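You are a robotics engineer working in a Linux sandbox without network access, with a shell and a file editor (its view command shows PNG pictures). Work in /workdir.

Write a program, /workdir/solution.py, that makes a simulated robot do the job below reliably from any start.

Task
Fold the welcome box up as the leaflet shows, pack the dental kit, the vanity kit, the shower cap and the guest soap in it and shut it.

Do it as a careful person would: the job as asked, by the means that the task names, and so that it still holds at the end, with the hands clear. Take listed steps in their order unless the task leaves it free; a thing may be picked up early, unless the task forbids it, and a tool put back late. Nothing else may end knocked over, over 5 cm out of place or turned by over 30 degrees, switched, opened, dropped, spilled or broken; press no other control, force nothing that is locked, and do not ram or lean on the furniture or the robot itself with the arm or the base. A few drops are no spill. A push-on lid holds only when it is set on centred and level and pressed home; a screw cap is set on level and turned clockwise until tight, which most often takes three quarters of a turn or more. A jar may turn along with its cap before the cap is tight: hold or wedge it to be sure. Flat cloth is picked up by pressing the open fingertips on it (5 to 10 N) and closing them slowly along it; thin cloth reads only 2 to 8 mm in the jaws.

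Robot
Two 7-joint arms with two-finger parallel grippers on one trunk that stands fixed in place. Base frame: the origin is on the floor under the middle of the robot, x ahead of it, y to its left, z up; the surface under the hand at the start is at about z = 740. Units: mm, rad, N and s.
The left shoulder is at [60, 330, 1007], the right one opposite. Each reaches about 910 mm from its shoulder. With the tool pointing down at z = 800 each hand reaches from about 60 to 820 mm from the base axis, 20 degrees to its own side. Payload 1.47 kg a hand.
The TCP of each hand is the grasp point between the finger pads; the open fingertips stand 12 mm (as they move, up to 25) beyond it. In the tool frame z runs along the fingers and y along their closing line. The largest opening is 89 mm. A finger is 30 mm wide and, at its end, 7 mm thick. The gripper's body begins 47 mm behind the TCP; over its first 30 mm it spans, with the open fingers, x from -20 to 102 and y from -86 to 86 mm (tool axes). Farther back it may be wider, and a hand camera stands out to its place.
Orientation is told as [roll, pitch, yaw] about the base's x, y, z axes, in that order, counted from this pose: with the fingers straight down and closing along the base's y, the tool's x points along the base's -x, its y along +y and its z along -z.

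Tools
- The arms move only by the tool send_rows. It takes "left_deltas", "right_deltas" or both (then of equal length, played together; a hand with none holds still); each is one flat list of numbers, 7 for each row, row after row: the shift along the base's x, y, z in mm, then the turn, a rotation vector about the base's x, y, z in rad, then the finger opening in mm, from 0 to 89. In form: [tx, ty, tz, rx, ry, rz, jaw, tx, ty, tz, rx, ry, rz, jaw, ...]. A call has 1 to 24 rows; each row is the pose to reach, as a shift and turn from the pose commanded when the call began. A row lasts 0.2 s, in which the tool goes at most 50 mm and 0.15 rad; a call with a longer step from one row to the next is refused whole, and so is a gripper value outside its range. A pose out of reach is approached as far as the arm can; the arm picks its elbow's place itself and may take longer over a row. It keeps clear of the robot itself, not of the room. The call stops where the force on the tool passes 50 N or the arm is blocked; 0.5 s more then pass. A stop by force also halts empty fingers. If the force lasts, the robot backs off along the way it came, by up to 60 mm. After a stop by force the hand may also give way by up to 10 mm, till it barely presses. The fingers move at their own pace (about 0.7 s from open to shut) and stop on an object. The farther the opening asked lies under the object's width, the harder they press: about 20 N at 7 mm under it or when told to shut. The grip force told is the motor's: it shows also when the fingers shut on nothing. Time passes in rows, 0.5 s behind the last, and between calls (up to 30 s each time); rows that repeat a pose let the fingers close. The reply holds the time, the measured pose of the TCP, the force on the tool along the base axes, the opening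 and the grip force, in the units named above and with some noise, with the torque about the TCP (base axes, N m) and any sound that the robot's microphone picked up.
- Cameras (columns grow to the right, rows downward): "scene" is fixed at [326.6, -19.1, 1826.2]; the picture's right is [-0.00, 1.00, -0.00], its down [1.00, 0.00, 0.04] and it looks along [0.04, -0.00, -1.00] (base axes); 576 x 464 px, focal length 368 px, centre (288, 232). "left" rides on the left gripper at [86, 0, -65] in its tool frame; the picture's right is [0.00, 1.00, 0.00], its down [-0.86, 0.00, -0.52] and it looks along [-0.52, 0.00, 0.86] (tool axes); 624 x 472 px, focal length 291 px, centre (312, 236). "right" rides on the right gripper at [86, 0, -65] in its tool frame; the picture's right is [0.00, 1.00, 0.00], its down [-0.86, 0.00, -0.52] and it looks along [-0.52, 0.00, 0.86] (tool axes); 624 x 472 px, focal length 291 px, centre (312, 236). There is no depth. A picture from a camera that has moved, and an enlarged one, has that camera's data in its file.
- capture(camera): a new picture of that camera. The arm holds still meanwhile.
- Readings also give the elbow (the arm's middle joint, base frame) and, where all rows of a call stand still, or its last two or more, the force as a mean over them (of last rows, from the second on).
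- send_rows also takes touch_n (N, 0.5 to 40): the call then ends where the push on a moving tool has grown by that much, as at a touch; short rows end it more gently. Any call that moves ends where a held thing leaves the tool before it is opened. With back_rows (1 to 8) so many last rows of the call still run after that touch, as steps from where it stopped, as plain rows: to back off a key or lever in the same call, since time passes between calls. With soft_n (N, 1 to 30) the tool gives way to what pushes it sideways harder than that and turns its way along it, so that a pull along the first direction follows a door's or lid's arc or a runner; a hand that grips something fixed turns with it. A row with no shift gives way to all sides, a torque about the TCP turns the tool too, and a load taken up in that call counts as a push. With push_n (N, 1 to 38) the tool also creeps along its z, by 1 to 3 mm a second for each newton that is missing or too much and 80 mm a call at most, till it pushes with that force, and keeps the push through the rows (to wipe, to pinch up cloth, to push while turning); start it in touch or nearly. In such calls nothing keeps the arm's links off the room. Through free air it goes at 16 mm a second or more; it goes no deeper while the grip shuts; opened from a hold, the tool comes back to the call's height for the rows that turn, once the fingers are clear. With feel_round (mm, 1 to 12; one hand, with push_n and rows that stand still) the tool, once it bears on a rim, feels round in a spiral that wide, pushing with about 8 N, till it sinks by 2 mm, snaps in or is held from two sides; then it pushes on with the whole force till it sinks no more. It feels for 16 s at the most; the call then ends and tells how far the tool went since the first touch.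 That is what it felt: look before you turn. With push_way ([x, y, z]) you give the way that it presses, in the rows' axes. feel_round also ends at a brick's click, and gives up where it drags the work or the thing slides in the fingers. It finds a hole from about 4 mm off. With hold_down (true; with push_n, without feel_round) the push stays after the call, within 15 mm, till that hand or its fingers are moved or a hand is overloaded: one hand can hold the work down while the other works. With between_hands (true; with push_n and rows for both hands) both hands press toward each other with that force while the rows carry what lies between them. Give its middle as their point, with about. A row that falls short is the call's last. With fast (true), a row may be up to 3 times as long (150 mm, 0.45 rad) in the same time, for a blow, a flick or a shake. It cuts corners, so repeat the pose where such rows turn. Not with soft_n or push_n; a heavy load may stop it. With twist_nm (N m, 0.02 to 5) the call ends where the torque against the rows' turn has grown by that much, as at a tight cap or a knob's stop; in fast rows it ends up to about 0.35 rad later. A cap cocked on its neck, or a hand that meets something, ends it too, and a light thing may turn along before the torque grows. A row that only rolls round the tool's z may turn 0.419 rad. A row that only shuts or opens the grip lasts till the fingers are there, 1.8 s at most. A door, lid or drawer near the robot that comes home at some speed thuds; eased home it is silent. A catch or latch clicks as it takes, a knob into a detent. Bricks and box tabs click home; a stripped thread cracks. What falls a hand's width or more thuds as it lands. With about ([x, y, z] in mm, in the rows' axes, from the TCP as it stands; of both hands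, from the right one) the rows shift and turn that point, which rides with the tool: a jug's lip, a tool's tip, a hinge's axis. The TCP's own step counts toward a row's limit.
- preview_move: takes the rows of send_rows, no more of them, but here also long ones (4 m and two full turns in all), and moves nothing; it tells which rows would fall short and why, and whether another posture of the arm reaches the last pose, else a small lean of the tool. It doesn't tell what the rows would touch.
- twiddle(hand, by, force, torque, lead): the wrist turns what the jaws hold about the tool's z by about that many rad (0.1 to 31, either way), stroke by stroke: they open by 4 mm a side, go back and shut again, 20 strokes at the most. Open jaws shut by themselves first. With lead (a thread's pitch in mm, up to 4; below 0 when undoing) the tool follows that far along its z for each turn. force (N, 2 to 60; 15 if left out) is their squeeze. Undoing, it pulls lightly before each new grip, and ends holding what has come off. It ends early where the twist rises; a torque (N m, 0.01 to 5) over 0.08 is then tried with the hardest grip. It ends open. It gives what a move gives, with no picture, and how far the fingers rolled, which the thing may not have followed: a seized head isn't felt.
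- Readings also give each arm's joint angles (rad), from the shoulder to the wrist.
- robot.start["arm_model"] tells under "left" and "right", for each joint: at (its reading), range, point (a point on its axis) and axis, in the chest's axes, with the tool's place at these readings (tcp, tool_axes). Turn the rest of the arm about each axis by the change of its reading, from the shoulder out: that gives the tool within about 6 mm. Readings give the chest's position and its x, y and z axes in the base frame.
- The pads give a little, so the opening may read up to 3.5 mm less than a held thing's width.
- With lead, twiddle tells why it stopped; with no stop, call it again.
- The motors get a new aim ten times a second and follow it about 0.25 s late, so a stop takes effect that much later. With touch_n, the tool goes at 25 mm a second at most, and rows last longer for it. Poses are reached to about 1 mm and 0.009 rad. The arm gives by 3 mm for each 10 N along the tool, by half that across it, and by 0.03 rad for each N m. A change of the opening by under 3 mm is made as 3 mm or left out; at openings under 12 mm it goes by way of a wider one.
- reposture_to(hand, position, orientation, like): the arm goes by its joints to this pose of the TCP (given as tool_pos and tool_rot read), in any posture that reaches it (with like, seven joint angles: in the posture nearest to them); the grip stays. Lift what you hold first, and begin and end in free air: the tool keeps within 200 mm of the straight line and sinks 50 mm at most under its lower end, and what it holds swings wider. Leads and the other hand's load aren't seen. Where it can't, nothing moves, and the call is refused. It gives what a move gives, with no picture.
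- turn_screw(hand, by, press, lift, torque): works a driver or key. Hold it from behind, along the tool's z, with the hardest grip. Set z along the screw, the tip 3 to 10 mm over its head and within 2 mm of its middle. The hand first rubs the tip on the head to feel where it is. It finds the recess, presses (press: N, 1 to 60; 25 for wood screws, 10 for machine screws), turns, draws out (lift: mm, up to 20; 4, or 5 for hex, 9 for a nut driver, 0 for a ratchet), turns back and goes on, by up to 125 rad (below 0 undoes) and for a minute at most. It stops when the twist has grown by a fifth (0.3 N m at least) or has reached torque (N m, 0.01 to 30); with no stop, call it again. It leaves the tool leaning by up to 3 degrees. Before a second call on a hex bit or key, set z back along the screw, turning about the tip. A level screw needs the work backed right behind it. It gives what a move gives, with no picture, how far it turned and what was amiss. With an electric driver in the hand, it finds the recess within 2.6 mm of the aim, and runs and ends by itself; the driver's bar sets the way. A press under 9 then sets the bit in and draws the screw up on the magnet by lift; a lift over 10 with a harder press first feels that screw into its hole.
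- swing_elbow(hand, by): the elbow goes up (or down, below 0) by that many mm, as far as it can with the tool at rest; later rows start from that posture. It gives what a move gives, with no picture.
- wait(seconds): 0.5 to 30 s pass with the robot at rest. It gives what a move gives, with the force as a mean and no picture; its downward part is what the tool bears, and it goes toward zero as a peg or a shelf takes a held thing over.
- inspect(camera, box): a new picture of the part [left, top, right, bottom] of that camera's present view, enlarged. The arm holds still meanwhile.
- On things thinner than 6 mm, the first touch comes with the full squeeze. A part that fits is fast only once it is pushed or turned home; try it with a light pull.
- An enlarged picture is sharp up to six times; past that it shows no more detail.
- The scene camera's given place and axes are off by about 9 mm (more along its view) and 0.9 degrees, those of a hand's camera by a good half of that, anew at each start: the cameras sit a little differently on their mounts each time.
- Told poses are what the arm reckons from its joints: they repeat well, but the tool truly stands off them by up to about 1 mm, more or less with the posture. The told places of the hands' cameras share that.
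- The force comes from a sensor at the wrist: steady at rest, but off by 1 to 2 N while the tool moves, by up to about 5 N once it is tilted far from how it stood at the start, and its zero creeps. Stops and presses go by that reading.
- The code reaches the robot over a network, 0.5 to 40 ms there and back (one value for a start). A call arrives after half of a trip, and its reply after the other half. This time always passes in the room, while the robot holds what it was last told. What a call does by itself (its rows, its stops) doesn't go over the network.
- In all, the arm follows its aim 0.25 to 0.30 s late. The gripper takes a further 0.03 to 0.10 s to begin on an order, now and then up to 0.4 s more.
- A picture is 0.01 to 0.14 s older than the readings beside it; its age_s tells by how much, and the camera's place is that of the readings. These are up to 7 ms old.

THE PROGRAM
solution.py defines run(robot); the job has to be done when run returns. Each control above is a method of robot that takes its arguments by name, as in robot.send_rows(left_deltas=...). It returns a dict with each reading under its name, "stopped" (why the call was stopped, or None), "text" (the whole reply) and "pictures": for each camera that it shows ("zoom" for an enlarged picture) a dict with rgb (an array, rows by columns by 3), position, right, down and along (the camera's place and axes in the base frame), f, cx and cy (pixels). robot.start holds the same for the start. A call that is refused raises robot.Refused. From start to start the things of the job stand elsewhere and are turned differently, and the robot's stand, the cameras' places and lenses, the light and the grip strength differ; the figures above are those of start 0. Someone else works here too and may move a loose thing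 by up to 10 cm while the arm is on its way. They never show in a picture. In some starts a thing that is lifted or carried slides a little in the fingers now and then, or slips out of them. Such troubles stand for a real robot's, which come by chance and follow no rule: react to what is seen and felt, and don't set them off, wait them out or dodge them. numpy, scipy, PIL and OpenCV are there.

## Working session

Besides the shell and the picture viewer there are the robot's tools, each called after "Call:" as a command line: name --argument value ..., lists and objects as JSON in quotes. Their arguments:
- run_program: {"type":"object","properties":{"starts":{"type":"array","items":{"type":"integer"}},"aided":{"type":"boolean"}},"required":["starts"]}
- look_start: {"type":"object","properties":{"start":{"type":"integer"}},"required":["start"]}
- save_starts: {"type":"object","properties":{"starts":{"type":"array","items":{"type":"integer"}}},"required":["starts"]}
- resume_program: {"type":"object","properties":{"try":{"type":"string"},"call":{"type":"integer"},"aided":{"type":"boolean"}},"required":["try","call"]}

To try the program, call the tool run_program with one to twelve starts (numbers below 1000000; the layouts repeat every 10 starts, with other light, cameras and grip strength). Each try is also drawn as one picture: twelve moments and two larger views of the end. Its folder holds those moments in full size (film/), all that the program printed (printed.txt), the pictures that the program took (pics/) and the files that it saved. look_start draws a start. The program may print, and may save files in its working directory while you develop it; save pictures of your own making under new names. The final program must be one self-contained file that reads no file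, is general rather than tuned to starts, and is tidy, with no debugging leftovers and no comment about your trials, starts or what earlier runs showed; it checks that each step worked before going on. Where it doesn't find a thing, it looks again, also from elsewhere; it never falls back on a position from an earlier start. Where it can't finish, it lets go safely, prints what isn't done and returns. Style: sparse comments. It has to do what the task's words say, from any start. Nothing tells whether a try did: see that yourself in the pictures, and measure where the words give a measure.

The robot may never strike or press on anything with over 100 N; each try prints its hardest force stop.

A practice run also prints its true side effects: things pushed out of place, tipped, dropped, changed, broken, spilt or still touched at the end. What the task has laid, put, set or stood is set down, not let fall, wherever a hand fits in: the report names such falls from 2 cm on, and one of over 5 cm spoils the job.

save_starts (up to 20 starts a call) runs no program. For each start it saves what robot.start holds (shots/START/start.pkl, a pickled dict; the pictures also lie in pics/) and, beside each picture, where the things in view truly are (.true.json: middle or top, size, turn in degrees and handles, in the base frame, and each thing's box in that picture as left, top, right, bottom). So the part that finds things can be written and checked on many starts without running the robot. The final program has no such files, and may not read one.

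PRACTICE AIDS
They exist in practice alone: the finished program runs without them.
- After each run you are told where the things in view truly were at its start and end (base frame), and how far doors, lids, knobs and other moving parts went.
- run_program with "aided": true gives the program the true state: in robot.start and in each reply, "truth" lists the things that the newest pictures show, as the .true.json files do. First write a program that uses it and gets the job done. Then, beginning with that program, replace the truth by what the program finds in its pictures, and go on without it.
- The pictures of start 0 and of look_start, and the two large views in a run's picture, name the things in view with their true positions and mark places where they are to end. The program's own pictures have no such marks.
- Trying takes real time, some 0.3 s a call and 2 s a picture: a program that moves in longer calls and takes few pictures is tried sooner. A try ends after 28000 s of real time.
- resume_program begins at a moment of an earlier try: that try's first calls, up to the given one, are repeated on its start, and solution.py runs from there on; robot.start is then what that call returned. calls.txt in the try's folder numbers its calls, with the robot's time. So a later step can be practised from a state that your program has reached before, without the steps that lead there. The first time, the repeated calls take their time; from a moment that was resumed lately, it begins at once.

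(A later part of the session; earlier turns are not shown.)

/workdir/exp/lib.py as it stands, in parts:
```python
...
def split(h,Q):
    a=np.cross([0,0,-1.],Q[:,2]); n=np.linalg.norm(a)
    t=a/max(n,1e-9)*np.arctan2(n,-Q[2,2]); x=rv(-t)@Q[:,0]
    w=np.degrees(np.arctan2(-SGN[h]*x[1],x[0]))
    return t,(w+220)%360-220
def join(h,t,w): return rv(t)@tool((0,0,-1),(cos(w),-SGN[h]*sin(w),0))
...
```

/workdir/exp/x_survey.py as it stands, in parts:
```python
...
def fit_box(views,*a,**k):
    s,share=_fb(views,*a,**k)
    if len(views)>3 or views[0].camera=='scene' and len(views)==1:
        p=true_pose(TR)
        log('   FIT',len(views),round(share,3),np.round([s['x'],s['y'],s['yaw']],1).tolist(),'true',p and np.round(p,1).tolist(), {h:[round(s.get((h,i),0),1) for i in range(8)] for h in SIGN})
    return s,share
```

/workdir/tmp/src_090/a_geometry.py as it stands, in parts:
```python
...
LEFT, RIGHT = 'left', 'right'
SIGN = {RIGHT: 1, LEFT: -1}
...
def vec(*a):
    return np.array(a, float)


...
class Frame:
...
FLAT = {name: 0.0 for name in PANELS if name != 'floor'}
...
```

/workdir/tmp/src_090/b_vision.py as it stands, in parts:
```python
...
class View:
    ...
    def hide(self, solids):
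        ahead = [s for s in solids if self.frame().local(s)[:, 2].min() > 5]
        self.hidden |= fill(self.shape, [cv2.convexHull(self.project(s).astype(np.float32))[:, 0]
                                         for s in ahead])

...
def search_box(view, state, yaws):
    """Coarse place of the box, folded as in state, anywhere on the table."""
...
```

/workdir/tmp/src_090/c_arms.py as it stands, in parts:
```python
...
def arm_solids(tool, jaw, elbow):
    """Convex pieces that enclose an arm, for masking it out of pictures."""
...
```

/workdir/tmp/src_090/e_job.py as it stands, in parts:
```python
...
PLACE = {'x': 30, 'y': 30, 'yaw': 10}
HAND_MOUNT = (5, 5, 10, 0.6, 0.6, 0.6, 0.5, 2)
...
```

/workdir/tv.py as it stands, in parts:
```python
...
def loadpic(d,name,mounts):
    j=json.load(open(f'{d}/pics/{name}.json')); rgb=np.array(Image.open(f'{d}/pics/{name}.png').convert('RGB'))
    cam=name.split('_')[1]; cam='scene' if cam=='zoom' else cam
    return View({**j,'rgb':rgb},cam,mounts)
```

```bash
cd /workdir && cp tmp/solution_090.py solution.py; for s in 131 133 115; do echo == $s; grep -v ITEM runs/091_start$s/log.txt | grep -v ' capt \| insp ' | cut -c1-230 | sed 's/ F=.*w=[0-9.]*//' | head -42; cat runs/091_start$s/joints.txt | head -32; done
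```

```text
== 131
===== 0 survey the table call 0
1 2.4 send survey |r [400, -480, 1040] 
   FIT 1 0.509 [534.9, -27.9, 262.5] true None {'right': [0, 0, 0, 0, 0, 0, 0, 0], 'left': [0, 0, 0, 0, 0, 0, 0, 0]}
4 5.5 send survey/look_from |r [545, -95, 970] 
6 10.9 send survey/look_from |r [559, -152, 980] 
7 11.7 send survey/look_from |r [560, -155, 980] 
9 13.5 send survey/look_from |r [429, -280, 1000] 
11 16.5 send survey/look_from |r [580, -225, 950] 
13 18.0 send survey/stand_back |r [560, -254, 962] 
14 21.5 repo unwind/swing_to
15 24.4 send survey/look_from |l [544, 40, 969] 
17 29.8 send survey/look_from |l [559, 97, 980] 
18 30.5 send survey/look_from |l [560, 100, 980] 
20 33.1 send survey/look_from |l [430, 280, 1000] 
22 36.9 send survey/look_from |l [580, 170, 951] 
24 39.1 send survey/stand_back |l [560, 253, 960] 
25 41.2 repo unwind/swing_to
   FIT 8 0.288 [531.6, -37.4, 261.0] true [532.2, -36.8, -98.7] {'right': [0, 0, 0, 0, 0, 0, 0, 0], 'left': [0, 0, 0, 0, 0, 0, 0, 0]}
   FIT 8 0.941 [533.1, -36.7, 261.2] true [532.2, -36.8, -98.7] {'right': [np.float64(-0.5), np.float64(2.4), np.float64(-9.5), np.float64(0.2), np.float64(0.4), np.float64(0.2), np.float64(-0.2), np.float64(-0.5)], 'left': [np.fl
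   FIT 1 1.0 [533.1, -36.7, 261.2] true [532.2, -36.8, -98.7] {'right': [np.float64(-0.5), np.float64(2.4), np.float64(-9.5), np.float64(0.2), np.float64(0.4), np.float64(0.2), np.float64(-0.2), np.float64(-0.5)], 'left': [np.floa
END {'fro': 0, 'top': 0, 'inn': 0, 'bac': 0, 'lid': 0, 'fla': 0, 'RS': 0, 'RW': 0, 'RFE': 0, 'RBE': 0, 'LS': 0, 'LW': 0, 'LFE': 0, 'LBE': 0} {'dental kit': ([236.0, 158.0, 9.0], 0), 'vanity kit': ([279.0, 42.0, 9.0], 0), 'shower c
1 ['survey'] r[1.0, -0.9, -1.0, 2.1, -0.7, 1.6, -2.4] l[0.5, -0.5, -0.7, 2.2, -0.3, 1.4, -2.8]
4 ['look_from'] r[2.5, -0.6, -1.8, 1.7, -0.6, 1.3, -2.3]
6 ['look_from'] r[2.7, -0.3, -2.2, 1.8, -0.2, 1.2, 0.4]
7 ['look_from'] r[2.7, -0.3, -2.3, 1.8, -0.2, 1.2, 0.5]
9 ['look_from'] r[2.5, 0.4, -2.5, 2.3, 0.3, 1.2, -0.1]
11 ['look_from'] r[2.5, -0.3, -2.2, 1.8, -0.3, 1.1, 2.0]
13 ['stand_back'] r[2.1, -0.2, -2.1, 2.0, 0.2, 1.1, 1.6]
14 ['swing_to'] r[-0.3, 0.1, 0.3, 2.0, 0.4, 1.1, 1.4]
15 ['look_from'] l[0.9, 0.3, -0.4, 1.6, 0.1, 1.2, -2.7]
17 ['look_from'] l[1.1, 0.4, -0.8, 1.7, 0.3, 1.2, 0.1]
18 ['look_from'] l[1.1, 0.4, -0.8, 1.7, 0.3, 1.2, 0.2]
20 ['look_from'] l[1.1, -0.5, -0.8, 2.3, -0.4, 1.3, 0.5]
22 ['look_from'] l[1.0, 0.4, -0.9, 1.7, 0.3, 1.2, 1.7]
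24 ['stand_back'] l[0.8, 0.2, -0.9, 1.9, 0.5, 1.2, 1.3]
25 ['swing_to'] l[-0.2, 0.1, 0.3, 1.9, 0.4, 1.1, 1.4]
== 133
===== 0 survey the table call 0
1 2.4 send survey |r [400, -480, 1040] 
   FIT 1 0.885 [535.1, -41.6, 276.5] true None {'right': [0, 0, 0, 0, 0, 0, 0, 0], 'left': [0, 0, 0, 0, 0, 0, 0, 0]}
4 5.5 send survey/look_from |r [545, -96, 970] 
6 7.0 send survey/look_from |r [546, -101, 980]  NOTE right row 4 (row 4: joint 7 at its end (1 is at the shoulder); short by 3.0 mm and 0.157 rad)
8 8.0 send survey/look_from |r [545, -100, 998]  NOTE right row 2 (row 2: joint 7 at its end (1 is at the shoulder); short by 10.0 mm and 0.14 rad)
10 8.7 send survey/look_from |r [545, -100, 999]  NOTE right row 1 (row 1: joint 7 at its end (1 is at the shoulder); short by 4.0 mm and 0.14 rad)
12 9.5 send survey/stand_back |r [545, -100, 999]  NOTE right row 1 (row 1: joint 7 at its end (1 is at the shoulder); short by 5.0 mm and 0.14 rad)
13 10.2 send draw_back/stand_back |r [545, -100, 999]  NOTE right row 1 (row 1: joint 7 at its end (1 is at the shoulder); short by 5.0 mm and 0.14 rad)
14 15.6 send draw_back/stand_back |l [520, 310, 981] 
15 17.7 send draw_back/stand_back |l [560, 255, 962] 
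16 18.5 send draw_back/stand_back |r [545, -100, 999]  NOTE right row 1 (row 1: joint 7 at its end (1 is at the shoulder); short by 5.0 mm and 0.14 rad)
17 19.2 send let_go/stand_back |r [545, -100, 999]  NOTE right row 1 (row 1: joint 7 at its end (1 is at the shoulder); short by 5.0 mm and 0.14 rad)
18 20.3 send let_go/pull_in |r [454, -143, 1019] 
19 21.5 send pull_in/stand_back |r [460, -150, 1015]  NOTE right row 3 (row 3: joint 7 at its end (1 is at the shoulder); short by 5.0 mm and 0.14 rad)
20 24.5 repo swing_back/swing_to
21 29.9 send survey |r [450, -410, 1040] 
22 32.5 send survey |r [399, -480, 1041] 
   FIT 1 0.897 [535.1, -41.6, 276.5] true [527.0, -48.0, -83.4] {'right': [0, 0, 0, 0, 0, 0, 0, 0], 'left': [0, 0, 0, 0, 0, 0, 0, 0]}
25 35.8 send survey/look_from |r [544, -96, 971] 
27 41.1 send survey/look_from |r [559, -154, 981] 
28 41.9 send survey/look_from |r [560, -157, 981] 
30 44.2 send survey/look_from |r [430, -280, 1002] 
32 48.0 send survey/look_from |r [580, -227, 952] 
34 49.3 send survey/stand_back |r [560, -254, 963] 
35 52.8 send survey/look_from |l [545, 41, 971] 
37 58.5 send survey/look_from |l [560, 99, 981] 
38 60.0 send survey/look_from |l [560, 100, 980] 
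40 61.8 send survey/look_from |l [430, 280, 999] 
42 64.7 send survey/look_from |l [581, 170, 949] 
44 66.2 send survey/stand_back |l [560, 255, 962] 
45 68.3 repo unwind/swing_to
   FIT 8 0.333 [526.1, -48.8, 276.4] true [527.0, -48.0, -83.4] {'right': [0, 0, 0, 0, 0, 0, 0, 0], 'left': [0, 0, 0, 0, 0, 0, 0, 0]}
   FIT 8 0.956 [527.7, -48.4, 276.7] true [527.0, -48.0, -83.4] {'right': [np.float64(4.6), np.float64(-0.6), np.float64(-13.2), np.float64(0.2), np.float64(-0.0), np.float64(0.2), np.float64(-0.0), np.float64(-0.3)], 'left': [np.
   FIT 1 1.0 [527.7, -48.4, 276.7] true [527.0, -48.0, -83.4] {'right': [np.float64(4.6), np.float64(-0.6), np.float64(-13.2), np.float64(0.2), np.float64(-0.0), np.float64(0.2), np.float64(-0.0), np.float64(-0.3)], 'left': [np.fl
END {'fro': 0, 'top': 0, 'inn': 0, 'bac': 0, 'lid': 0, 'fla': 0, 'RS': 0, 'RW': 0, 'RFE': 0, 'RBE': 0, 'LS': 0, 'LW': 0, 'LFE': 0, 'LBE': 0} {'dental kit': ([292.0, -95.0, 9.0], 0), 'vanity kit': ([334.0, 53.0, 9.0], 0), 'shower c
1 ['survey'] r[-1.4, -0.6, 0.8, 2.2, 0.4, 1.4, 2.8] l[0.5, -0.5, -0.7, 2.2, -0.3, 1.4, -2.8]
4 ['look_from'] r[-1.6, -0.8, 1.6, 1.7, 0.8, 1.5, 3.1]
6 ['look_from'] r[-1.8, -1.6, 1.0, 1.6, 1.5, 2.1, 3.1]
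8 ['look_from'] r[-1.9, -1.6, 0.9, 1.6, 1.6, 2.3, 3.1]
10 ['look_from'] r[-1.9, -1.6, 0.9, 1.6, 1.6, 2.3, 3.1]
12 ['stand_back'] r[-1.9, -1.6, 0.9, 1.6, 1.6, 2.3, 3.1]
13 ['stand_back'] r[-1.9, -1.6, 0.9, 1.6, 1.6, 2.3, 3.1]
14 ['stand_back'] l[0.3, -0.0, -0.3, 2.0, 0.3, 1.2, 0.3]
15 ['stand_back'] l[0.3, 0.1, -0.3, 1.9, 0.4, 1.1, 1.4]
16 ['stand_back'] r[-1.9, -1.6, 0.9, 1.6, 1.6, 2.3, 3.1]
17 ['stand_back'] r[-1.9, -1.6, 0.9, 1.6, 1.6, 2.3, 3.1]
18 ['pull_in'] r[-1.8, -1.7, 0.8, 1.9, 1.4, 2.4, 2.8]
19 ['stand_back'] r[-1.9, -1.8, 0.6, 1.9, 1.5, 2.5, 3.1]
20 ['swing_to'] r[-0.3, 0.1, 0.3, 1.9, 0.4, 1.1, 1.4]
21 ['survey'] r[-0.3, -0.2, 0.0, 2.1, 0.1, 1.3, -1.7] l[0.4, -0.3, -0.5, 2.1, -0.1, 1.3, -1.5]
22 ['survey'] r[-0.2, -0.4, -0.2, 2.2, -0.1, 1.3, -3.1] l[0.5, -0.5, -0.8, 2.2, -0.4, 1.4, -2.8]
25 ['look_from'] r[0.2, 0.2, 0.2, 1.7, -0.1, 1.2, -2.6]
27 ['look_from'] r[0.4, 0.2, -0.0, 1.8, 0.0, 1.2, 0.2]
28 ['look_from'] r[0.4, 0.2, -0.0, 1.8, 0.0, 1.2, 0.3]
30 ['look_from'] r[0.3, -0.3, -0.1, 2.3, -0.0, 1.2, 0.2]
32 ['look_from'] r[0.2, 0.2, -0.0, 1.8, 0.0, 1.1, 1.8]
34 ['stand_back'] r[0.1, 0.1, -0.1, 1.9, 0.4, 1.1, 1.4]
35 ['look_from'] l[0.9, 0.3, -0.5, 1.6, 0.2, 1.2, -2.7]
37 ['look_from'] l[1.2, 0.4, -0.9, 1.7, 0.3, 1.2, 0.1]
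38 ['look_from'] l[1.2, 0.4, -0.9, 1.7, 0.3, 1.2, 0.2]
40 ['look_from'] l[1.2, -0.6, -0.9, 2.3, -0.4, 1.3, 0.5]
42 ['look_from'] l[1.1, 0.4, -1.0, 1.7, 0.4, 1.2, 1.6]
44 ['stand_back'] l[0.9, 0.2, -1.0, 1.9, 0.6, 1.2, 1.3]
45 ['swing_to'] l[-0.3, 0.1, 0.3, 1.9, 0.4, 1.1, 1.4]
== 115
===== 0 survey the table call 0
1 2.5 send survey |r [399, -481, 1040] 
   FIT 1 0.859 [640.8, 88.1, 71.4] true None {'right': [0, 0, 0, 0, 0, 0, 0, 0], 'left': [0, 0, 0, 0, 0, 0, 0, 0]}
4 6.7 send survey/look_from |r [554, -41, 971] 
6 12.9 send survey/look_from |r [560, -98, 980] 
7 13.7 send survey/look_from |r [560, -100, 980] 
9 16.4 send survey/look_from |r [430, -280, 1000] 
11 20.3 send survey/look_from |r [580, -170, 950] 
13 22.5 send survey/stand_back |r [560, -254, 961] 
14 24.6 repo unwind/swing_to
15 26.8 send survey/look_from |l [553, 164, 969] 
17 28.4 send survey/look_from |l [554, 172, 980]  NOTE left  row 5 (row 5: joint 7 at its end (1 is at the shoulder); short by 2.0 mm and 0.105 rad)
19 29.5 send survey/look_from |l [554, 172, 1000]  NOTE left  row 2 (row 2: joint 7 at its end (1 is at the shoulder); short by 8.0 mm and 0.14 rad)
21 30.3 send survey/look_from |l [554, 172, 1000]  NOTE left  row 1 (row 1: joint 7 at its end (1 is at the shoulder); short by 4.0 mm and 0.14 rad)
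23 31.2 send survey/stand_back |l [554, 172, 1000]  NOTE left  row 1 (row 1: joint 7 at its end (1 is at the shoulder); short by 3.0 mm and 0.14 rad)
24 31.9 send draw_back/stand_back |r [560, -254, 961] 
25 32.8 send draw_back/stand_back |l [554, 172, 1000]  NOTE left  row 1 (row 1: joint 7 at its end (1 is at the shoulder); short by 3.0 mm and 0.14 rad)
26 33.5 send draw_back/stand_back |l [554, 172, 1000]  NOTE left  row 1 (row 1: joint 7 at its end (1 is at the shoulder); short by 3.0 mm and 0.14 rad)
27 34.3 send let_go/stand_back |l [554, 172, 1000]  NOTE left  row 1 (row 1: joint 7 at its end (1 is at the shoulder); short by 3.0 mm and 0.14 rad)
28 35.5 send let_go/pull_in |l [459, 202, 1021] 
29 36.7 send pull_in/stand_back |l [465, 206, 1017]  NOTE left  row 3 (row 3: joint 7 at its end (1 is at the shoulder); short by 4.0 mm and 0.14 rad)
30 39.9 repo swing_back/swing_to
31 45.3 send survey |r [450, -409, 1040] 
32 47.9 send survey |r [400, -479, 1040] 
   FIT 1 0.85 [640.8, 88.1, 71.3] true [653.0, 84.0, 71.3] {'right': [0, 0, 0, 0, 0, 0, 0, 0], 'left': [0, 0, 0, 0, 0, 0, 0, 0]}
35 51.5 send survey/look_from |r [553, -39, 969] 
37 56.9 send survey/look_from |r [559, -98, 980] 
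38 57.7 send survey/look_from |r [560, -100, 980] 
40 60.3 send survey/look_from |r [430, -280, 1000] 
42 64.3 send survey/look_from |r [580, -171, 950] 
44 66.5 send survey/stand_back |r [560, -253, 961] 
45 69.5 send survey/look_from |l [553, 166, 970] 
47 75.7 send survey/look_from |l [559, 222, 981] 
48 76.5 send survey/look_from |l [560, 224, 981] 
50 78.3 send survey/look_from |l [430, 280, 1000] 
52 81.3 send survey/look_from |l [580, 294, 950] 
54 82.9 send survey/stand_back |l [560, 254, 962] 
   FIT 8 0.29 [661.7, 87.7, 71.2] true [653.0, 84.0, 71.3] {'right': [0, 0, 0, 0, 0, 0, 0, 0], 'left': [0, 0, 0, 0, 0, 0, 0, 0]}
   FIT 8 0.99 [654.1, 84.4, 71.4] true [653.0, 84.0, 71.3] {'right': [np.float64(6.8), np.float64(-0.4), np.float64(9.5), np.float64(-0.0), np.float64(0.1), np.float64(-0.3), np.float64(0.1), np.float64(-0.0)], 'left': [np.float64
   FIT 1 1.0 [654.1, 84.4, 71.4] true [653.0, 84.0, 71.3] {'right': [np.float64(6.8), np.float64(-0.4), np.float64(9.5), np.float64(-0.0), np.float64(0.1), np.float64(-0.3), np.float64(0.1), np.float64(-0.0)], 'left': [np.float64(
END {'fro': 0, 'top': 0, 'inn': 0, 'bac': 0, 'lid': 0, 'fla': 0, 'RS': 0, 'RW': 0, 'RFE': 0, 'RBE': 0, 'LS': 0, 'LW': 0, 'LFE': 0, 'LBE': 0} {'dental kit': ([-303.0, 83.0, 9.0], 0), 'vanity kit': ([-276.0, -62.0, 9.0], 0), 'shower
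1 ['survey'] r[0.4, -0.5, -0.7, 2.2, -0.3, 1.4, -2.8] l[-0.8, -0.4, 0.3, 2.2, 0.1, 1.3, 3.1]
4 ['look_from'] r[0.8, 0.4, -0.3, 1.6, 0.1, 1.2, -2.7]
6 ['look_from'] r[1.1, 0.3, -0.7, 1.7, 0.2, 1.2, 0.1]
7 ['look_from'] r[1.1, 0.3, -0.8, 1.7, 0.3, 1.2, 0.3]
9 ['look_from'] r[1.0, -0.5, -0.8, 2.3, -0.4, 1.3, 0.5]
11 ['look_from'] r[1.0, 0.4, -0.8, 1.8, 0.3, 1.1, 1.7]
13 ['stand_back'] r[0.8, 0.2, -0.8, 1.9, 0.5, 1.2, 1.3]
14 ['swing_to'] r[-0.3, 0.1, 0.3, 2.0, 0.4, 1.1, 1.4]
15 ['look_from'] l[-1.7, -0.7, 1.6, 1.8, 0.7, 1.4, 3.0]
17 ['look_from'] l[-2.0, -1.6, 0.9, 1.7, 1.5, 2.2, 3.1]
19 ['look_from'] l[-2.0, -1.6, 0.9, 1.7, 1.6, 2.3, 3.1]
21 ['look_from'] l[-2.0, -1.6, 0.9, 1.7, 1.6, 2.3, 3.1]
23 ['stand_back'] l[-2.0, -1.6, 0.9, 1.7, 1.6, 2.3, 3.1]
24 ['stand_back'] r[-0.3, 0.1, 0.3, 2.0, 0.4, 1.1, 1.4]
25 ['stand_back'] l[-2.0, -1.6, 0.9, 1.7, 1.6, 2.3, 3.1]
26 ['stand_back'] l[-2.0, -1.6, 0.9, 1.7, 1.6, 2.3, 3.1]
27 ['stand_back'] l[-2.0, -1.6, 0.9, 1.7, 1.6, 2.3, 3.1]
28 ['pull_in'] l[-1.9, -1.7, 0.8, 2.0, 1.3, 2.4, 2.8]
29 ['stand_back'] l[-2.1, -1.9, 0.5, 1.9, 1.6, 2.6, 3.1]
30 ['swing_to'] l[-0.3, 0.1, 0.3, 1.9, 0.4, 1.1, 1.4]
31 ['survey'] r[-0.2, -0.2, -0.0, 2.1, 0.1, 1.3, -1.7] l[-0.3, -0.3, -0.0, 2.1, 0.1, 1.3, -1.7]
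32 ['survey'] r[-0.2, -0.4, -0.2, 2.2, -0.1, 1.3, -3.0] l[-0.2, -0.4, -0.2, 2.2, -0.1, 1.3, -3.1]
35 ['look_from'] r[0.3, 0.4, 0.3, 1.6, -0.1, 1.2, -2.5]
37 ['look_from'] r[0.5, 0.3, -0.1, 1.7, 0.0, 1.2, 0.3]
38 ['look_from'] r[0.5, 0.3, -0.1, 1.7, 0.0, 1.2, 0.4]
40 ['look_from'] r[0.3, -0.3, -0.2, 2.3, -0.1, 1.2, 0.2]
42 ['look_from'] r[0.4, 0.3, -0.1, 1.8, 0.0, 1.1, 1.8]
44 ['stand_back'] r[0.1, 0.1, -0.1, 2.0, 0.4, 1.1, 1.4]
45 ['look_from'] l[0.2, 0.2, 0.2, 1.8, -0.0, 1.1, -2.8]
47 ['look_from'] l[0.3, 0.1, -0.0, 1.8, 0.0, 1.2, 0.1]
48 ['look_from'] l[0.3, 0.1, -0.1, 1.8, 0.0, 1.2, 0.2]
50 ['look_from'] l[0.2, -0.3, -0.1, 2.3, -0.0, 1.2, 0.2]
```

```bash
cd /workdir && cat t_obs3.py tv.py && sed -n 1,200p src/b_vision.py && ls runs/090_start131/pics | head -50
```

```text
from tv import *
import time
class FE:
    def __init__(s,d,n,m):
        s.v={}
        for i in range(n,n+3):
            nm=glob.glob(f'{d}/pics/{i:03d}_*.png')[0].split('/')[-1][:-4]; v=loadpic(d,nm,m); s.v[v.camera]=v
        for h in SIGN:
            c=s.v[h].told; R=c.R@np.array([[0,1,0],[-.86,0,-.52],[-.52,0,.86]]); T=Frame(c.origin-R@vec(86,0,-65),R)
            so=arm_solids(T,89,vec(150,-SIGN[h]*330,1290))
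            for v in s.v.values(): v.hide(so[:3 if v.camera==h else None])
    def close_up(s,b): return s.v['scene']
    def capture(s,h): return s.v[h]

def triples(d):
    f=[x.split('/')[-1][:-4].split('_') for x in sorted(glob.glob(d+'/pics/*.png'))]; k={int(a):b for a,b in f}
    return [n for n in k if k[n]=='zoom' and k.get(n+1)=='left' and k.get(n+2)=='right']
def calib(d,xy):
    names=[x.split('/')[-1][:-4] for x in sorted(glob.glob(d+'/pics/*.png'))]; i=next(k for k,n in enumerate(names) if 'zoom' in n)
    m={(c,k):0. for c in ('scene',LEFT,RIGHT) for k in range(8)}; close=loadpic(d,names[i],m); views=[loadpic(d,n,m) for n in names[i+1:i+9]]
    for v in views:
        c=v.told; R=c.R@np.array([[0,1,0],[-.86,0,-.52],[-.52,0,.86]]); v.hide(arm_solids(Frame(c.origin-R@vec(86,0,-65),R),89,vec(0,0,1300))[:3])
    box,_=fit_box(views,{**FLAT,**dict(zip(PLACE,xy))},PLACE,reaches=(30,20,12))
    st,sh=fit_box(views,{**box,**m},{**PLACE,**{(h,i):s for h in SIGN for i,s in enumerate(HAND_MOUNT)}},reaches=(20,14,8,5,3,2.5))
    st,sh2=fit_box([close],st,{('scene',i):s for i,s in enumerate(SCENE_MOUNT)},reaches=(40,25,14,8,5,3,2.5))
    return {k:st[k] for k in m}
XY=[(432,-39,-81),(532,-36,-99),(588,59,-149),(527,-48,-83),(511,-1,-123),(653,84,71),(551,-107,-103),(519,-65,-74),(559,16,-61),(545,40,-109)]
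if __name__=='__main__':
  for st in [*range(120,130),111,112,113,115,116,117,118]:
    d=glob.glob(f"runs/0[78][17]_start{st}")[0]; m=calib(d,XY[st%10]); T=triples(d)
    j=Job.__new__(Job); j.box={**dict.fromkeys(FLAT,90.),'back':36,'lid':0,'flap':54,'left wing':93,'right wing':93,'x':441 if st%10 in(0,4) else 460,'y':0,'yaw':-90}
    for n in (T[-4 if st==121 else -3:-2] if st>119 else T[-2:-1]):
        j.eyes=FE(d,n,m); b=j.observe(LEFT,RIGHT,folds=LID+WINGS); print(st,n,{k:round(float(b[k]),1) for k in (*PLACE,*LID,*WINGS)})
import json,pickle,glob,sys
from PIL import Image
exec(''.join(open(f).read() for f in sorted(glob.glob('/workdir/src/[a-y]_*.py'))))
def rundir(n,s=None): return sorted(glob.glob(f'/workdir/runs/{n:03d}_start{"*" if s is None else s}'))[0]
def loadpic(d,name,mounts):
    j=json.load(open(f'{d}/pics/{name}.json')); rgb=np.array(Image.open(f'{d}/pics/{name}.png').convert('RGB'))
    cam=name.split('_')[1]; cam='scene' if cam=='zoom' else cam
    return View({**j,'rgb':rgb},cam,mounts)

# ---------------------------------------------------------------- vision

def sample(image, uv):
    uv = (uv - 0.5).astype(np.float32)
    return cv2.remap(image, uv[..., 0], uv[..., 1], cv2.INTER_LINEAR)


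def fill(shape, polygons):
    mask = np.zeros(shape, np.uint8)
    for p in polygons:
        cv2.fillPoly(mask, [np.round((np.clip(p, -3000, 3000) - 0.5) * 16).astype(np.int32)], 1, shift=4)
    return mask


class View:
    """A picture, with the camera's mounting error taken from the shared table of mounts."""

    def __init__(self, picture, camera, mounts):
        self.camera, self.mounts = camera, mounts
        self.rgb = np.asarray(picture['rgb'], np.float32)
        self.shape = self.rgb.shape[:2]
        self.told = Frame(vec(*picture['position']),
                          np.stack([picture[k] for k in ('right', 'down', 'along')], 1))
        self.f, self.centre = picture['f'], vec(picture['cx'], picture['cy'])
        self.hidden = np.zeros(self.shape, np.uint8)
        r, g, b = cv2.split(cv2.GaussianBlur(self.rgb, (0, 0), 0.8))
        self.teal = (g + b) / 2 - r
        self.is_card = ((np.minimum(g, b) - r) / (r + g + b + 25) > 0.085).astype(np.uint8)

    def mount(self, state):
        return [(state or {}).get((self.camera, i), self.mounts[self.camera, i]) for i in range(8)]

    def frame(self, state=None):
        m = self.mount(state)
        return Frame(self.told.point(*m[:3]), self.told.R @ rot(m[3:6]))

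    def project(self, points, state=None):
        p = self.frame(state).local(points)
        p = p[..., :2] / np.maximum(p[..., 2:], 5)
        zoom, bulge = self.mount(state)[6:]
        radius = np.minimum((p ** 2).sum(-1, keepdims=True), 2)
        return self.centre + self.f * p * (1 + (zoom + bulge * radius) / 100)

    def silhouette(self, faces, state=None):
        return fill(self.shape, [self.project(face, state) for face in faces])

    def hide(self, solids):
        ahead = [s for s in solids if self.frame().local(s)[:, 2].min() > 5]
        self.hidden |= fill(self.shape, [cv2.convexHull(self.project(s).astype(np.float32))[:, 0]
                                         for s in ahead])

    def tints(self):
        """Log red/green, blue/green and brightness, each against the bare table."""
        uv = self.project(table_grid(380, 800, -500, 500, 10))
        colours = sample(self.rgb, uv)[sample(1 - self.hidden, uv) > 0]
        total = colours.sum(1)
        grey = (np.abs(colours - total[:, None] / 3).max(1) < 0.06 * total) & (total > 150)
        table = np.median(colours[grey], 0) if grey.any() else vec(125, 117, 107)
        r, g, b = cv2.split(np.log((cv2.GaussianBlur(self.rgb, (0, 0), 0.8) + 4) / (table + 4)))
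        return r - g, b - g, g


def rim_weights(faces, spacing=5):
    """Points along all edges, as weights of the corners, and each edge's two ends."""
    rows, ends, first = [], [], 0
    total = sum(len(face) for face in faces)
    for face in faces:
        for i in range(len(face)):
            j = (i + 1) % len(face)
            n = int(np.linalg.norm(face[i] - face[j]) / spacing)
            for t in (np.arange(n) + 0.5) / max(n, 1):
                rows.append(np.zeros(total))
                rows[-1][[first + i, first + j]] = 1 - t, t
                ends.append((first + i, first + j))
        first += len(face)
    return np.array(rows), np.array(ends)


def match_outline(view, image, faces, state, reach, contrast):
    """Where the image steps down across the model's outline, searched within reach mm."""
    W, ends = rim_weights(faces)
    corners = np.vstack(faces)
    depth = view.frame(state).local(W @ corners)[:, 2]
    uv, at = view.project(W @ corners, state), view.project(corners, state)
    normal = (at[ends[:, 1]] - at[ends[:, 0]])[:, ::-1] * (1, -1)
    normal /= np.linalg.norm(normal, axis=1, keepdims=True) + 1e-9
    mask = view.silhouette(faces, state).astype(np.float32)
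    probe = sample(mask, uv[:, None] + normal[:, None] * vec(-5, -2.5, 2.5, 5)[:, None]) > 0.5
    normal[probe[:, 2]] *= -1
    keep = (probe[:, 0] == probe[:, 1]) & (probe[:, 1] != probe[:, 2]) & (probe[:, 2] == probe[:, 3])
    keep &= (depth > 30) & (uv > 6).all(1) & (uv < vec(*view.shape[::-1]) - 6).all(1)
    keep &= sample(view.hidden, uv[:, None])[:, 0] == 0
    if not keep.any():
        return None
    W, uv, normal, scale = W[keep], uv[keep], normal[keep], depth[keep] / view.f
    span = np.clip(reach / scale, 3, 50)
    steps = np.arange(-int(span.max()) - 3, int(span.max()) + 4.0)
    profile = sample(image, uv[:, None] + normal[:, None] * steps[:, None])
    drop = (profile[:, :-4] + profile[:, 1:-3] - profile[:, 3:-1] - profile[:, 4:]) / 2
    steps = steps[2:-2]
    near = np.abs(steps) <= span[:, None]
    peak = np.zeros_like(near)
    peak[:, 1:-1] = (drop[:, 1:-1] >= drop[:, :-2]) & (drop[:, 1:-1] > drop[:, 2:])
    score = np.where(near & peak, drop * (1 - 0.5 * np.abs(steps) / span[:, None]), 0)
    k, row = np.clip(score.argmax(1), 1, len(steps) - 2), np.arange(len(uv))
    a, b, c = drop[row, k - 1], drop[row, k], drop[row, k + 1]
    found = (score.max(1) > 0) & (b > contrast)
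    shift = steps[k] + np.clip(0.5 * (a - c) / np.minimum(a - 2 * b + c, -1e-6), -1, 1)
    return W, uv, normal, scale, shift * scale, found


def fit_outline(pictures, faces_of, state, free, reaches=(14, 8, 5, 3, 2.5)):
    """Adjust the free entries of state (name: spread) to outlines in (view, image, contrast).

    Returns the new state and the share of the visible outline that agrees with it.
    """
    names, prior, state = list(free), dict(state), dict(state)
    spread = vec(*free.values())
    share = 0
    for reach in reaches:
        A, b, total = [], [], 0
        for view, image, contrast in pictures:
            eye = view.frame(state).origin
            match = match_outline(view, image, faces_of(state, eye), state, reach, contrast)
            if match is None:
                continue
            W, uv, normal, scale, shift, found = match
            total += len(found)
            J = np.zeros((len(uv), len(names)))
            for i, name in enumerate(names):
                if not isinstance(name, tuple) or name[0] == view.camera:
                    moved = {**state, name: state[name] + 0.05}
                    d = view.project(W @ np.vstack(faces_of(moved, eye)), moved) - uv
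                    J[:, i] = (d * normal).sum(1) * scale / 0.05
            A.append(J[found])
            b.append(shift[found])
        if sum(map(len, b)) < 8:
            return prior, 0.0
        A, b = np.vstack(A), np.concatenate(b)
        pull = vec(*[prior[n] - state[n] for n in names])
        step = np.zeros(len(names))
        for width in reach * vec(0.8, 0.6, 0.4, 0.3, 0.3):
            w = 0.3 / (1 + ((b - A @ step) / width) ** 2) ** 2
            step = np.linalg.solve((A.T * w) @ A + np.diag(spread ** -2), (A.T * w) @ b + pull / spread ** 2)
        state.update({n: state[n] + d for n, d in zip(names, step)})
        share = np.sum(np.abs(b - A @ step) < 1.5) / total
    return state, share


def fit_box(views, state, free, **options):
    return fit_outline([(v, v.teal, 12) for v in views], box_faces, state, free, **options)


def table_grid(x0, x1, y0, y1, step, z=TABLE):
    x, y = np.meshgrid(np.arange(x0, x1, step), np.arange(y0, y1, step), indexing='ij')
    return np.stack([x, y, np.full(x.shape, z)], -1)


def map_cells(points):
    return (points[:, 1::-1] + (650, -100)) / 5


def distance_map(outlines):
    """How far each place on the table is from the outlines."""
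    return 5 * cv2.distanceTransform(1 - fill((180, 260), map(map_cells, outlines)), cv2.DIST_L2, 5)


def clearance(distances, points):
    return sample(distances, map_cells(points)[:, None]).min()


def item_rim(name, item):
    top = item_faces(name, item, True)
    return rim_weights(top, 10)[0] @ top[0]


def search_box(view, state, yaws):
    """Coarse place of the box, folded as in state, anywhere on the table."""
    step = 5
    uv = view.project(table_grid(50, 1050, -650, 650, step))
    seen = sample(1 - view.hidden, uv) * (2.0 * sample(view.is_card, uv) - 1)
    best = -np.inf, state
    for yaw in yaws:
        guess = {**state, 'yaw': yaw}
        x0, y0 = state['x'] - 320, state['y'] - 320
        mask = view.silhouette(box_faces(guess, view.frame().origin))
        body = sample(mask, view.project(table_grid(x0, x0 + 640, y0, y0 + 640, step)))
        pattern = 2.0 * body - cv2.dilate(body, np.ones((9, 9), np.uint8))
        score = cv2.filter2D(seen.astype(np.float32), -1, pattern, borderType=cv2.BORDER_CONSTANT)
        i, j = np.unravel_index(score.argmax(), score.shape)
        if score[i, j] > best[0]:
            best = score[i, j], {**guess, 'x': 50.0 + i * step, 'y': -650.0 + j * step}
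    return best[1]


def mismatch(views, state):
    """Area, in mm^2, over which the model's silhouette and the card in the pictures differ."""
    area = 0
    for view in views:
000_left.json
000_left.png
000_right.json
000_right.png
000_scene.json
000_scene.png
002_scene.json
002_scene.png
003_zoom.json
003_zoom.png
005_right.json
005_right.png
009_right.json
009_right.png
011_right.json
011_right.png
014_right.json
014_right.png
019_left.json
019_left.png
023_left.json
023_left.png
025_left.json
025_left.png
028_left.json
028_left.png
037_scene.json
037_scene.png
038_zoom.json
038_zoom.png
040_right.json
040_right.png
044_right.json
044_right.png
046_right.json
046_right.png
049_right.json
049_right.png
052_left.json
052_left.png
056_left.json
056_left.png
058_left.json
058_left.png
061_left.json
061_left.png
065_right.json
065_right.png
072_right.json
072_right.png
```

```bash
cd /workdir && python3 - <<'EOF'
from PIL import Image,ImageDraw
import glob
d='runs/090_start131/pics/'
fs=[f for f in sorted(glob.glob(d+'*.png')) if 2<=int(f.split('/')[-1][:3])<=38]
w,h=360,275;W=Image.new('RGB',(4*w,3*h))
for i,f in enumerate(fs[:12]):
    im=Image.open(f).convert('RGB').resize((w,h));ImageDraw.Draw(im).text((3,3),f.split('/')[-1],fill='yellow');W.paste(im,(i%4*w,i//4*h))
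W.save('tmp/m.png')
EOF
```

```text
(no output)
```

View /workdir/tmp/m.png

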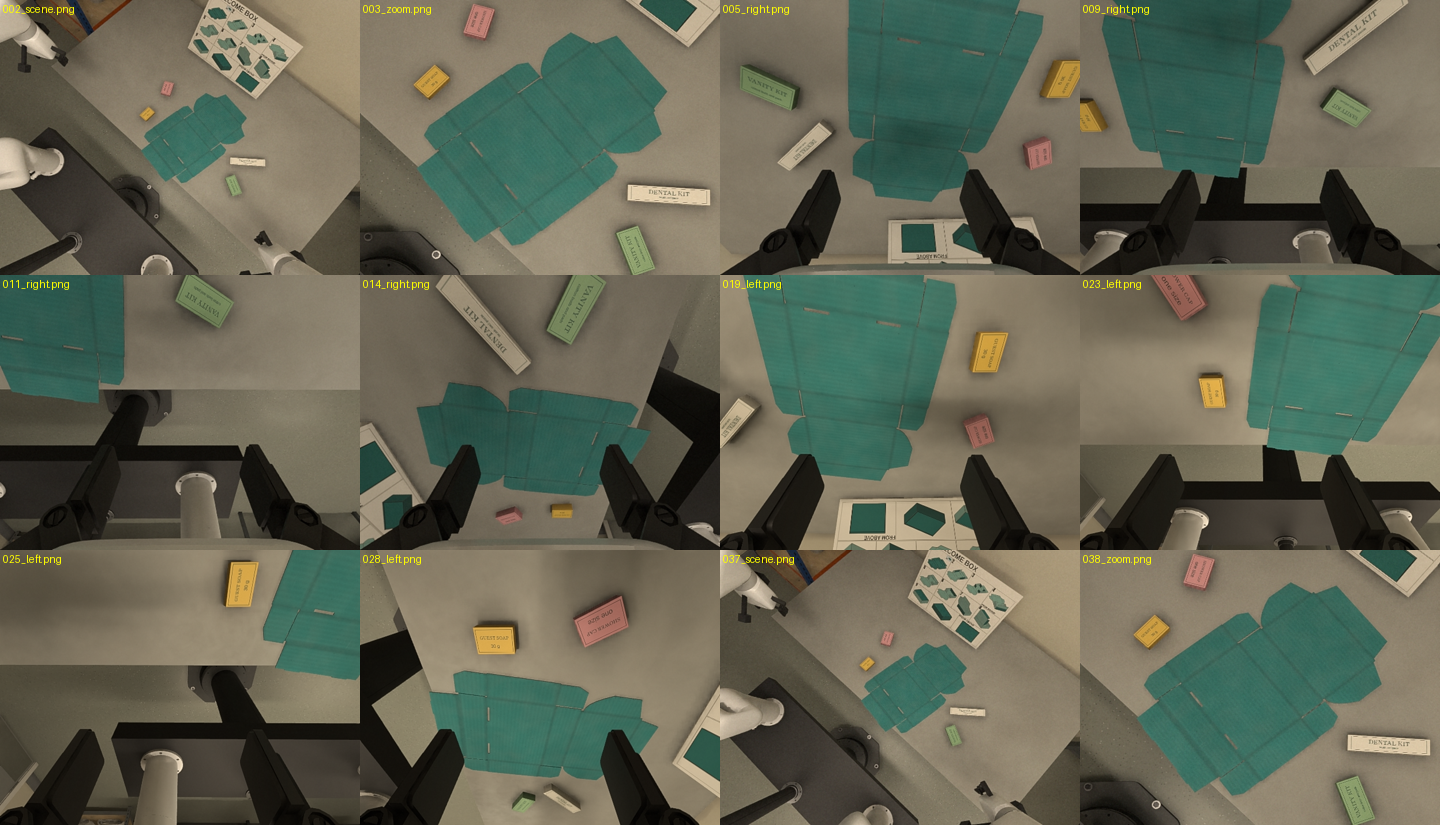

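```bash
cd /workdir && cat > t_cal2.py <<'EOF'
from tv import *
def load(d,k=0):
    names=[x.split('/')[-1][:-4] for x in sorted(glob.glob(d+'/pics/*.png'))]; i=[k for k,n in enumerate(names) if 'zoom' in n][k]
    m={(c,k):0. for c in ('scene',LEFT,RIGHT) for k in range(8)}; scene=loadpic(d,names[i-1],m); close=loadpic(d,names[i],m); views=[loadpic(d,n,m) for n in names[i+1:i+9]]
    for v in views:
        c=v.told; R=c.R@np.array([[0,1,0],[-.86,0,-.52],[-.52,0,.86]]); v.hide(arm_solids(Frame(c.origin-R@vec(86,0,-65),R),89,vec(0,0,1300))[:3])
    return m,scene,close,views,names[i+1:i+9]
if __name__=='__main__':
  for d,k in (('runs/090_start131',0),('runs/090_start131',1),('runs/091_start131',0)):
    m,scene,close,views,names=load(d,k)
    b=search_box(scene,{**FLAT,'x':550.,'y':0.,'yaw':0.},range(0,360,5)); b,sh=fit_box([close],b,PLACE); print(d,k,'scene',round(sh,2),[round(b[k],1) for k in PLACE])
    box,_=fit_box(views,b,PLACE,reaches=(30,20,12)); free={**PLACE,**{(h,i):s for h in SIGN for i,s in enumerate(HAND_MOUNT)}}
    st={**box,**m}
    for rep in range(2):
        st,sh=fit_box(views,st,free,reaches=(20,14,8,5,3,2.5)); print(' ',round(sh,3),[round(st[k],1) for k in PLACE],[[round(float(st[h,i]),1) for i in range(8)] for h in SIGN])
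        print('   per view',[round(float(fit_box([v],st,{'x':.01},reaches=(2.5,))[1]),2) for v in views])
    print('   age',[json.load(open(f'{d}/pics/{n}.json')).get('age_s') for n in names])
EOF
python3 t_cal2.py | sed 's/np.float64//g'
```

```text
runs/090_start131 0 scene 0.51 [(534.9), (-27.9), (262.5)]
  0.79 [(533.1), (-37.3), (261.2)] [[-1.2, 1.3, -10.2, 0.1, 0.5, 0.2, -0.1, -0.3], [2.3, 0.5, 6.3, -0.0, 0.5, -0.2, -0.0, -1.6]]
   per view [0.86, 1.0, 1.0, 0.99, 0.34, 0.47, 0.95, 0.85]
  0.797 [(533.1), (-37.3), (261.2)] [[-1.4, 1.3, -9.9, 0.1, 0.5, 0.2, -0.2, -0.4], [2.4, 0.4, 7.0, -0.0, 0.4, -0.2, -0.1, -1.8]]
   per view [0.85, 1.0, 1.0, 1.0, 0.35, 0.46, 0.95, 0.85]
   age [0.116, 0.105, 0.113, 0.106, 0.117, 0.095, 0.1, 0.094]
runs/090_start131 1 scene 0.51 [(534.8), (-27.9), (262.5)]
  0.9 [(532.6), (-36.8), (261.2)] [[-0.3, 2.1, -9.5, 0.1, 0.3, 0.2, -0.3, -0.3], [6.3, 0.4, 6.0, -0.0, -0.2, -0.3, -0.0, -0.4]]
   per view [1.0, 0.99, 1.0, 0.82, 0.58, 0.99, 1.0, 0.94]
  0.898 [(532.6), (-36.8), (261.2)] [[-0.4, 2.4, -8.8, 0.1, 0.4, 0.2, -0.5, -0.3], [6.6, 0.5, 6.4, -0.0, -0.3, -0.3, -0.1, -0.4]]
   per view [1.0, 0.99, 1.0, 0.82, 0.56, 0.99, 1.0, 0.94]
   age [0.115, 0.127, 0.119, 0.111, 0.107, 0.109, 0.115, 0.111]
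runs/091_start131 0 scene 0.51 [(534.9), (-27.9), (262.5)]
  0.947 [(533.1), (-36.7), (261.2)] [[-0.6, 2.3, -9.4, 0.2, 0.4, 0.2, -0.2, -0.6], [6.5, -0.4, 6.4, -0.1, -0.2, -0.2, -0.1, -0.6]]
   per view [0.99, 1.0, 0.94, 1.0, 0.75, 0.99, 1.0, 0.93]
  0.946 [(533.1), (-36.7), (261.2)] [[-0.7, 2.5, -8.9, 0.2, 0.4, 0.2, -0.4, -0.6], [6.9, -0.4, 6.9, -0.1, -0.3, -0.2, -0.1, -0.7]]
   per view [0.99, 1.0, 0.94, 1.0, 0.74, 0.99, 1.0, 0.94]
   age [0.096, 0.118, 0.096, 0.122, 0.1, 0.098, 0.114, 0.107]
```

```bash
cd /workdir && python3 - <<'EOF'
import re
L=[l.split() for l in open('runs/090_start137/calls.txt')]
print(' '.join(f"{l[0]}:{float(l[1]):.0f}{ {'send_rows':'s','capture':'c','inspect':'i','wait':'W','reposture_to':'R'}[l[3]]}" for l in L[:215]))
EOF
ls runs/090_start137/pics/*.png | sed 's/.*\///; s/.png//' | tr '\n' ' ' | cut -c1-1500; ls runs/090_start137/film
```

```text
1:2s 2:2c 3:3i 4:5s 5:5c 6:11s 7:12s 8:12c 9:13s 10:13c 11:16s 12:16c 13:18s 14:21R 15:24s 16:24c 17:30s 18:30s 19:30c 20:33s 21:33c 22:36s 23:36c 24:38s 25:40R 26:46s 27:46c 28:48s 29:51s 30:52s 31:53s 32:55s 33:55c 34:56s 35:59s 36:60s 37:61s 38:63s 39:66s 40:67s 41:68s 42:68i 43:68c 44:71s 45:71i 46:71c 47:72s 48:74s 49:76s 50:78s 51:80s 52:81s 53:81i 54:81c 55:84s 56:84i 57:84c 58:85s 59:85i 60:86c 61:87s 62:87i 63:87c 64:91s 65:93s 66:97s 67:105W 68:107s 69:110s 70:110i 71:110c 72:112s 73:112s 74:115s 75:117s 76:119s 77:120s 78:120i 79:120c 80:124s 81:124i 82:124c 83:128s 84:128i 85:128c 86:130s 87:131i 88:131c 89:134s 90:136s 91:140s 92:149W 93:150s 94:154s 95:154i 96:154c 97:157s 98:157i 99:157c 100:160s 101:160i 102:160c 103:162s 104:166s 105:169W 106:171s 107:174s 108:176s 109:180W 110:182s 111:185s 112:186s 113:187s 114:189s 115:191s 116:192s 117:194s 118:195s 119:198s 120:198s 121:198i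 122:198c 123:198c 124:202s 125:203s 126:204s 127:204i 128:204c 129:208s 130:211s 131:214W 132:216s 133:219s 134:222s 135:225W 136:227s 137:230s 138:231s 139:234s 140:234i 141:234c 142:234c 143:236s 144:238s 145:238i 146:238c 147:238c 148:241s 149:242s 150:244s 151:244i 152:244c 153:246s 154:248s 155:251s 156:252s 157:253s 158:253i 159:253c 160:256s 161:259s 162:263W 163:265s 164:267s 165:270s 166:274W 167:276s 168:278s 169:279s 170:280s 171:282s 172:282i 173:282c 174:282c 175:283c 176:283i 177:288s 178:288i 179:288c 180:288c 181:288i 182:290s 183:291s 184:292s 185:292i 186:293c 187:296s 188:298s 189:300s 190:303s 191:304s 192:306s 193:306s 194:308s 195:308s 196:310s 197:311s 198:313s 199:314s 200:315s 201:318s 202:318s 203:320s 204:321s 205:324s 206:328R 207:328i 208:328c 209:328c 210:331s 211:331i 212:331c 213:333s 214:335s 215:336s
000_left 000_right 000_scene 002_scene 003_zoom 005_right 009_right 011_right 014_right 019_left 023_left 025_left 028_left 033_left 040_left 051_zoom 052_left 055_zoom 056_left 064_zoom 065_left 068_zoom 069_left 071_zoom 072_left 074_zoom 075_left 085_zoom 086_left 095_zoom 096_right 098_zoom 099_right 102_zoom 103_right 105_zoom 106_right 115_zoom 116_right 119_zoom 120_right 122_zoom 123_right 146_zoom 147_left 148_right 152_zoom 153_left 167_zoom 168_left 169_right 173_zoom 174_left 175_right 179_zoom 180_left 187_zoom 188_right 203_zoom 204_left 205_right 206_scene 207_zoom 209_zoom 210_right 211_scene 212_zoom 216_zoom 217_right 240_zoom 241_left 242_right 244_zoom 245_left 253_zoom 254_left 255_right 257_zoom 258_right 286_zoom 287_left 288_right 290_right 296_zoom 297_left 300_right 306_right 309_right 311_right 313_right 316_right 326_zoom 327_left 328_right 331_right 336_zoom 337_left 340_right 346_right 349_left 355_zoom 356_right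 359_left 365_left 368_left 374_zoom 375_right 378_left 384_left 387_zoom 388_left 389_right 391_zoom 392_right 420_zoom 421_left 422_right 
00_0s.png
01_24s.png
02_52s.png
03_91s.png
04_119s.png
05_157s.png
06_198s.png
07_251s.png
08_288s.png
09_401s.png
10_496s.png
11_611s.png
```

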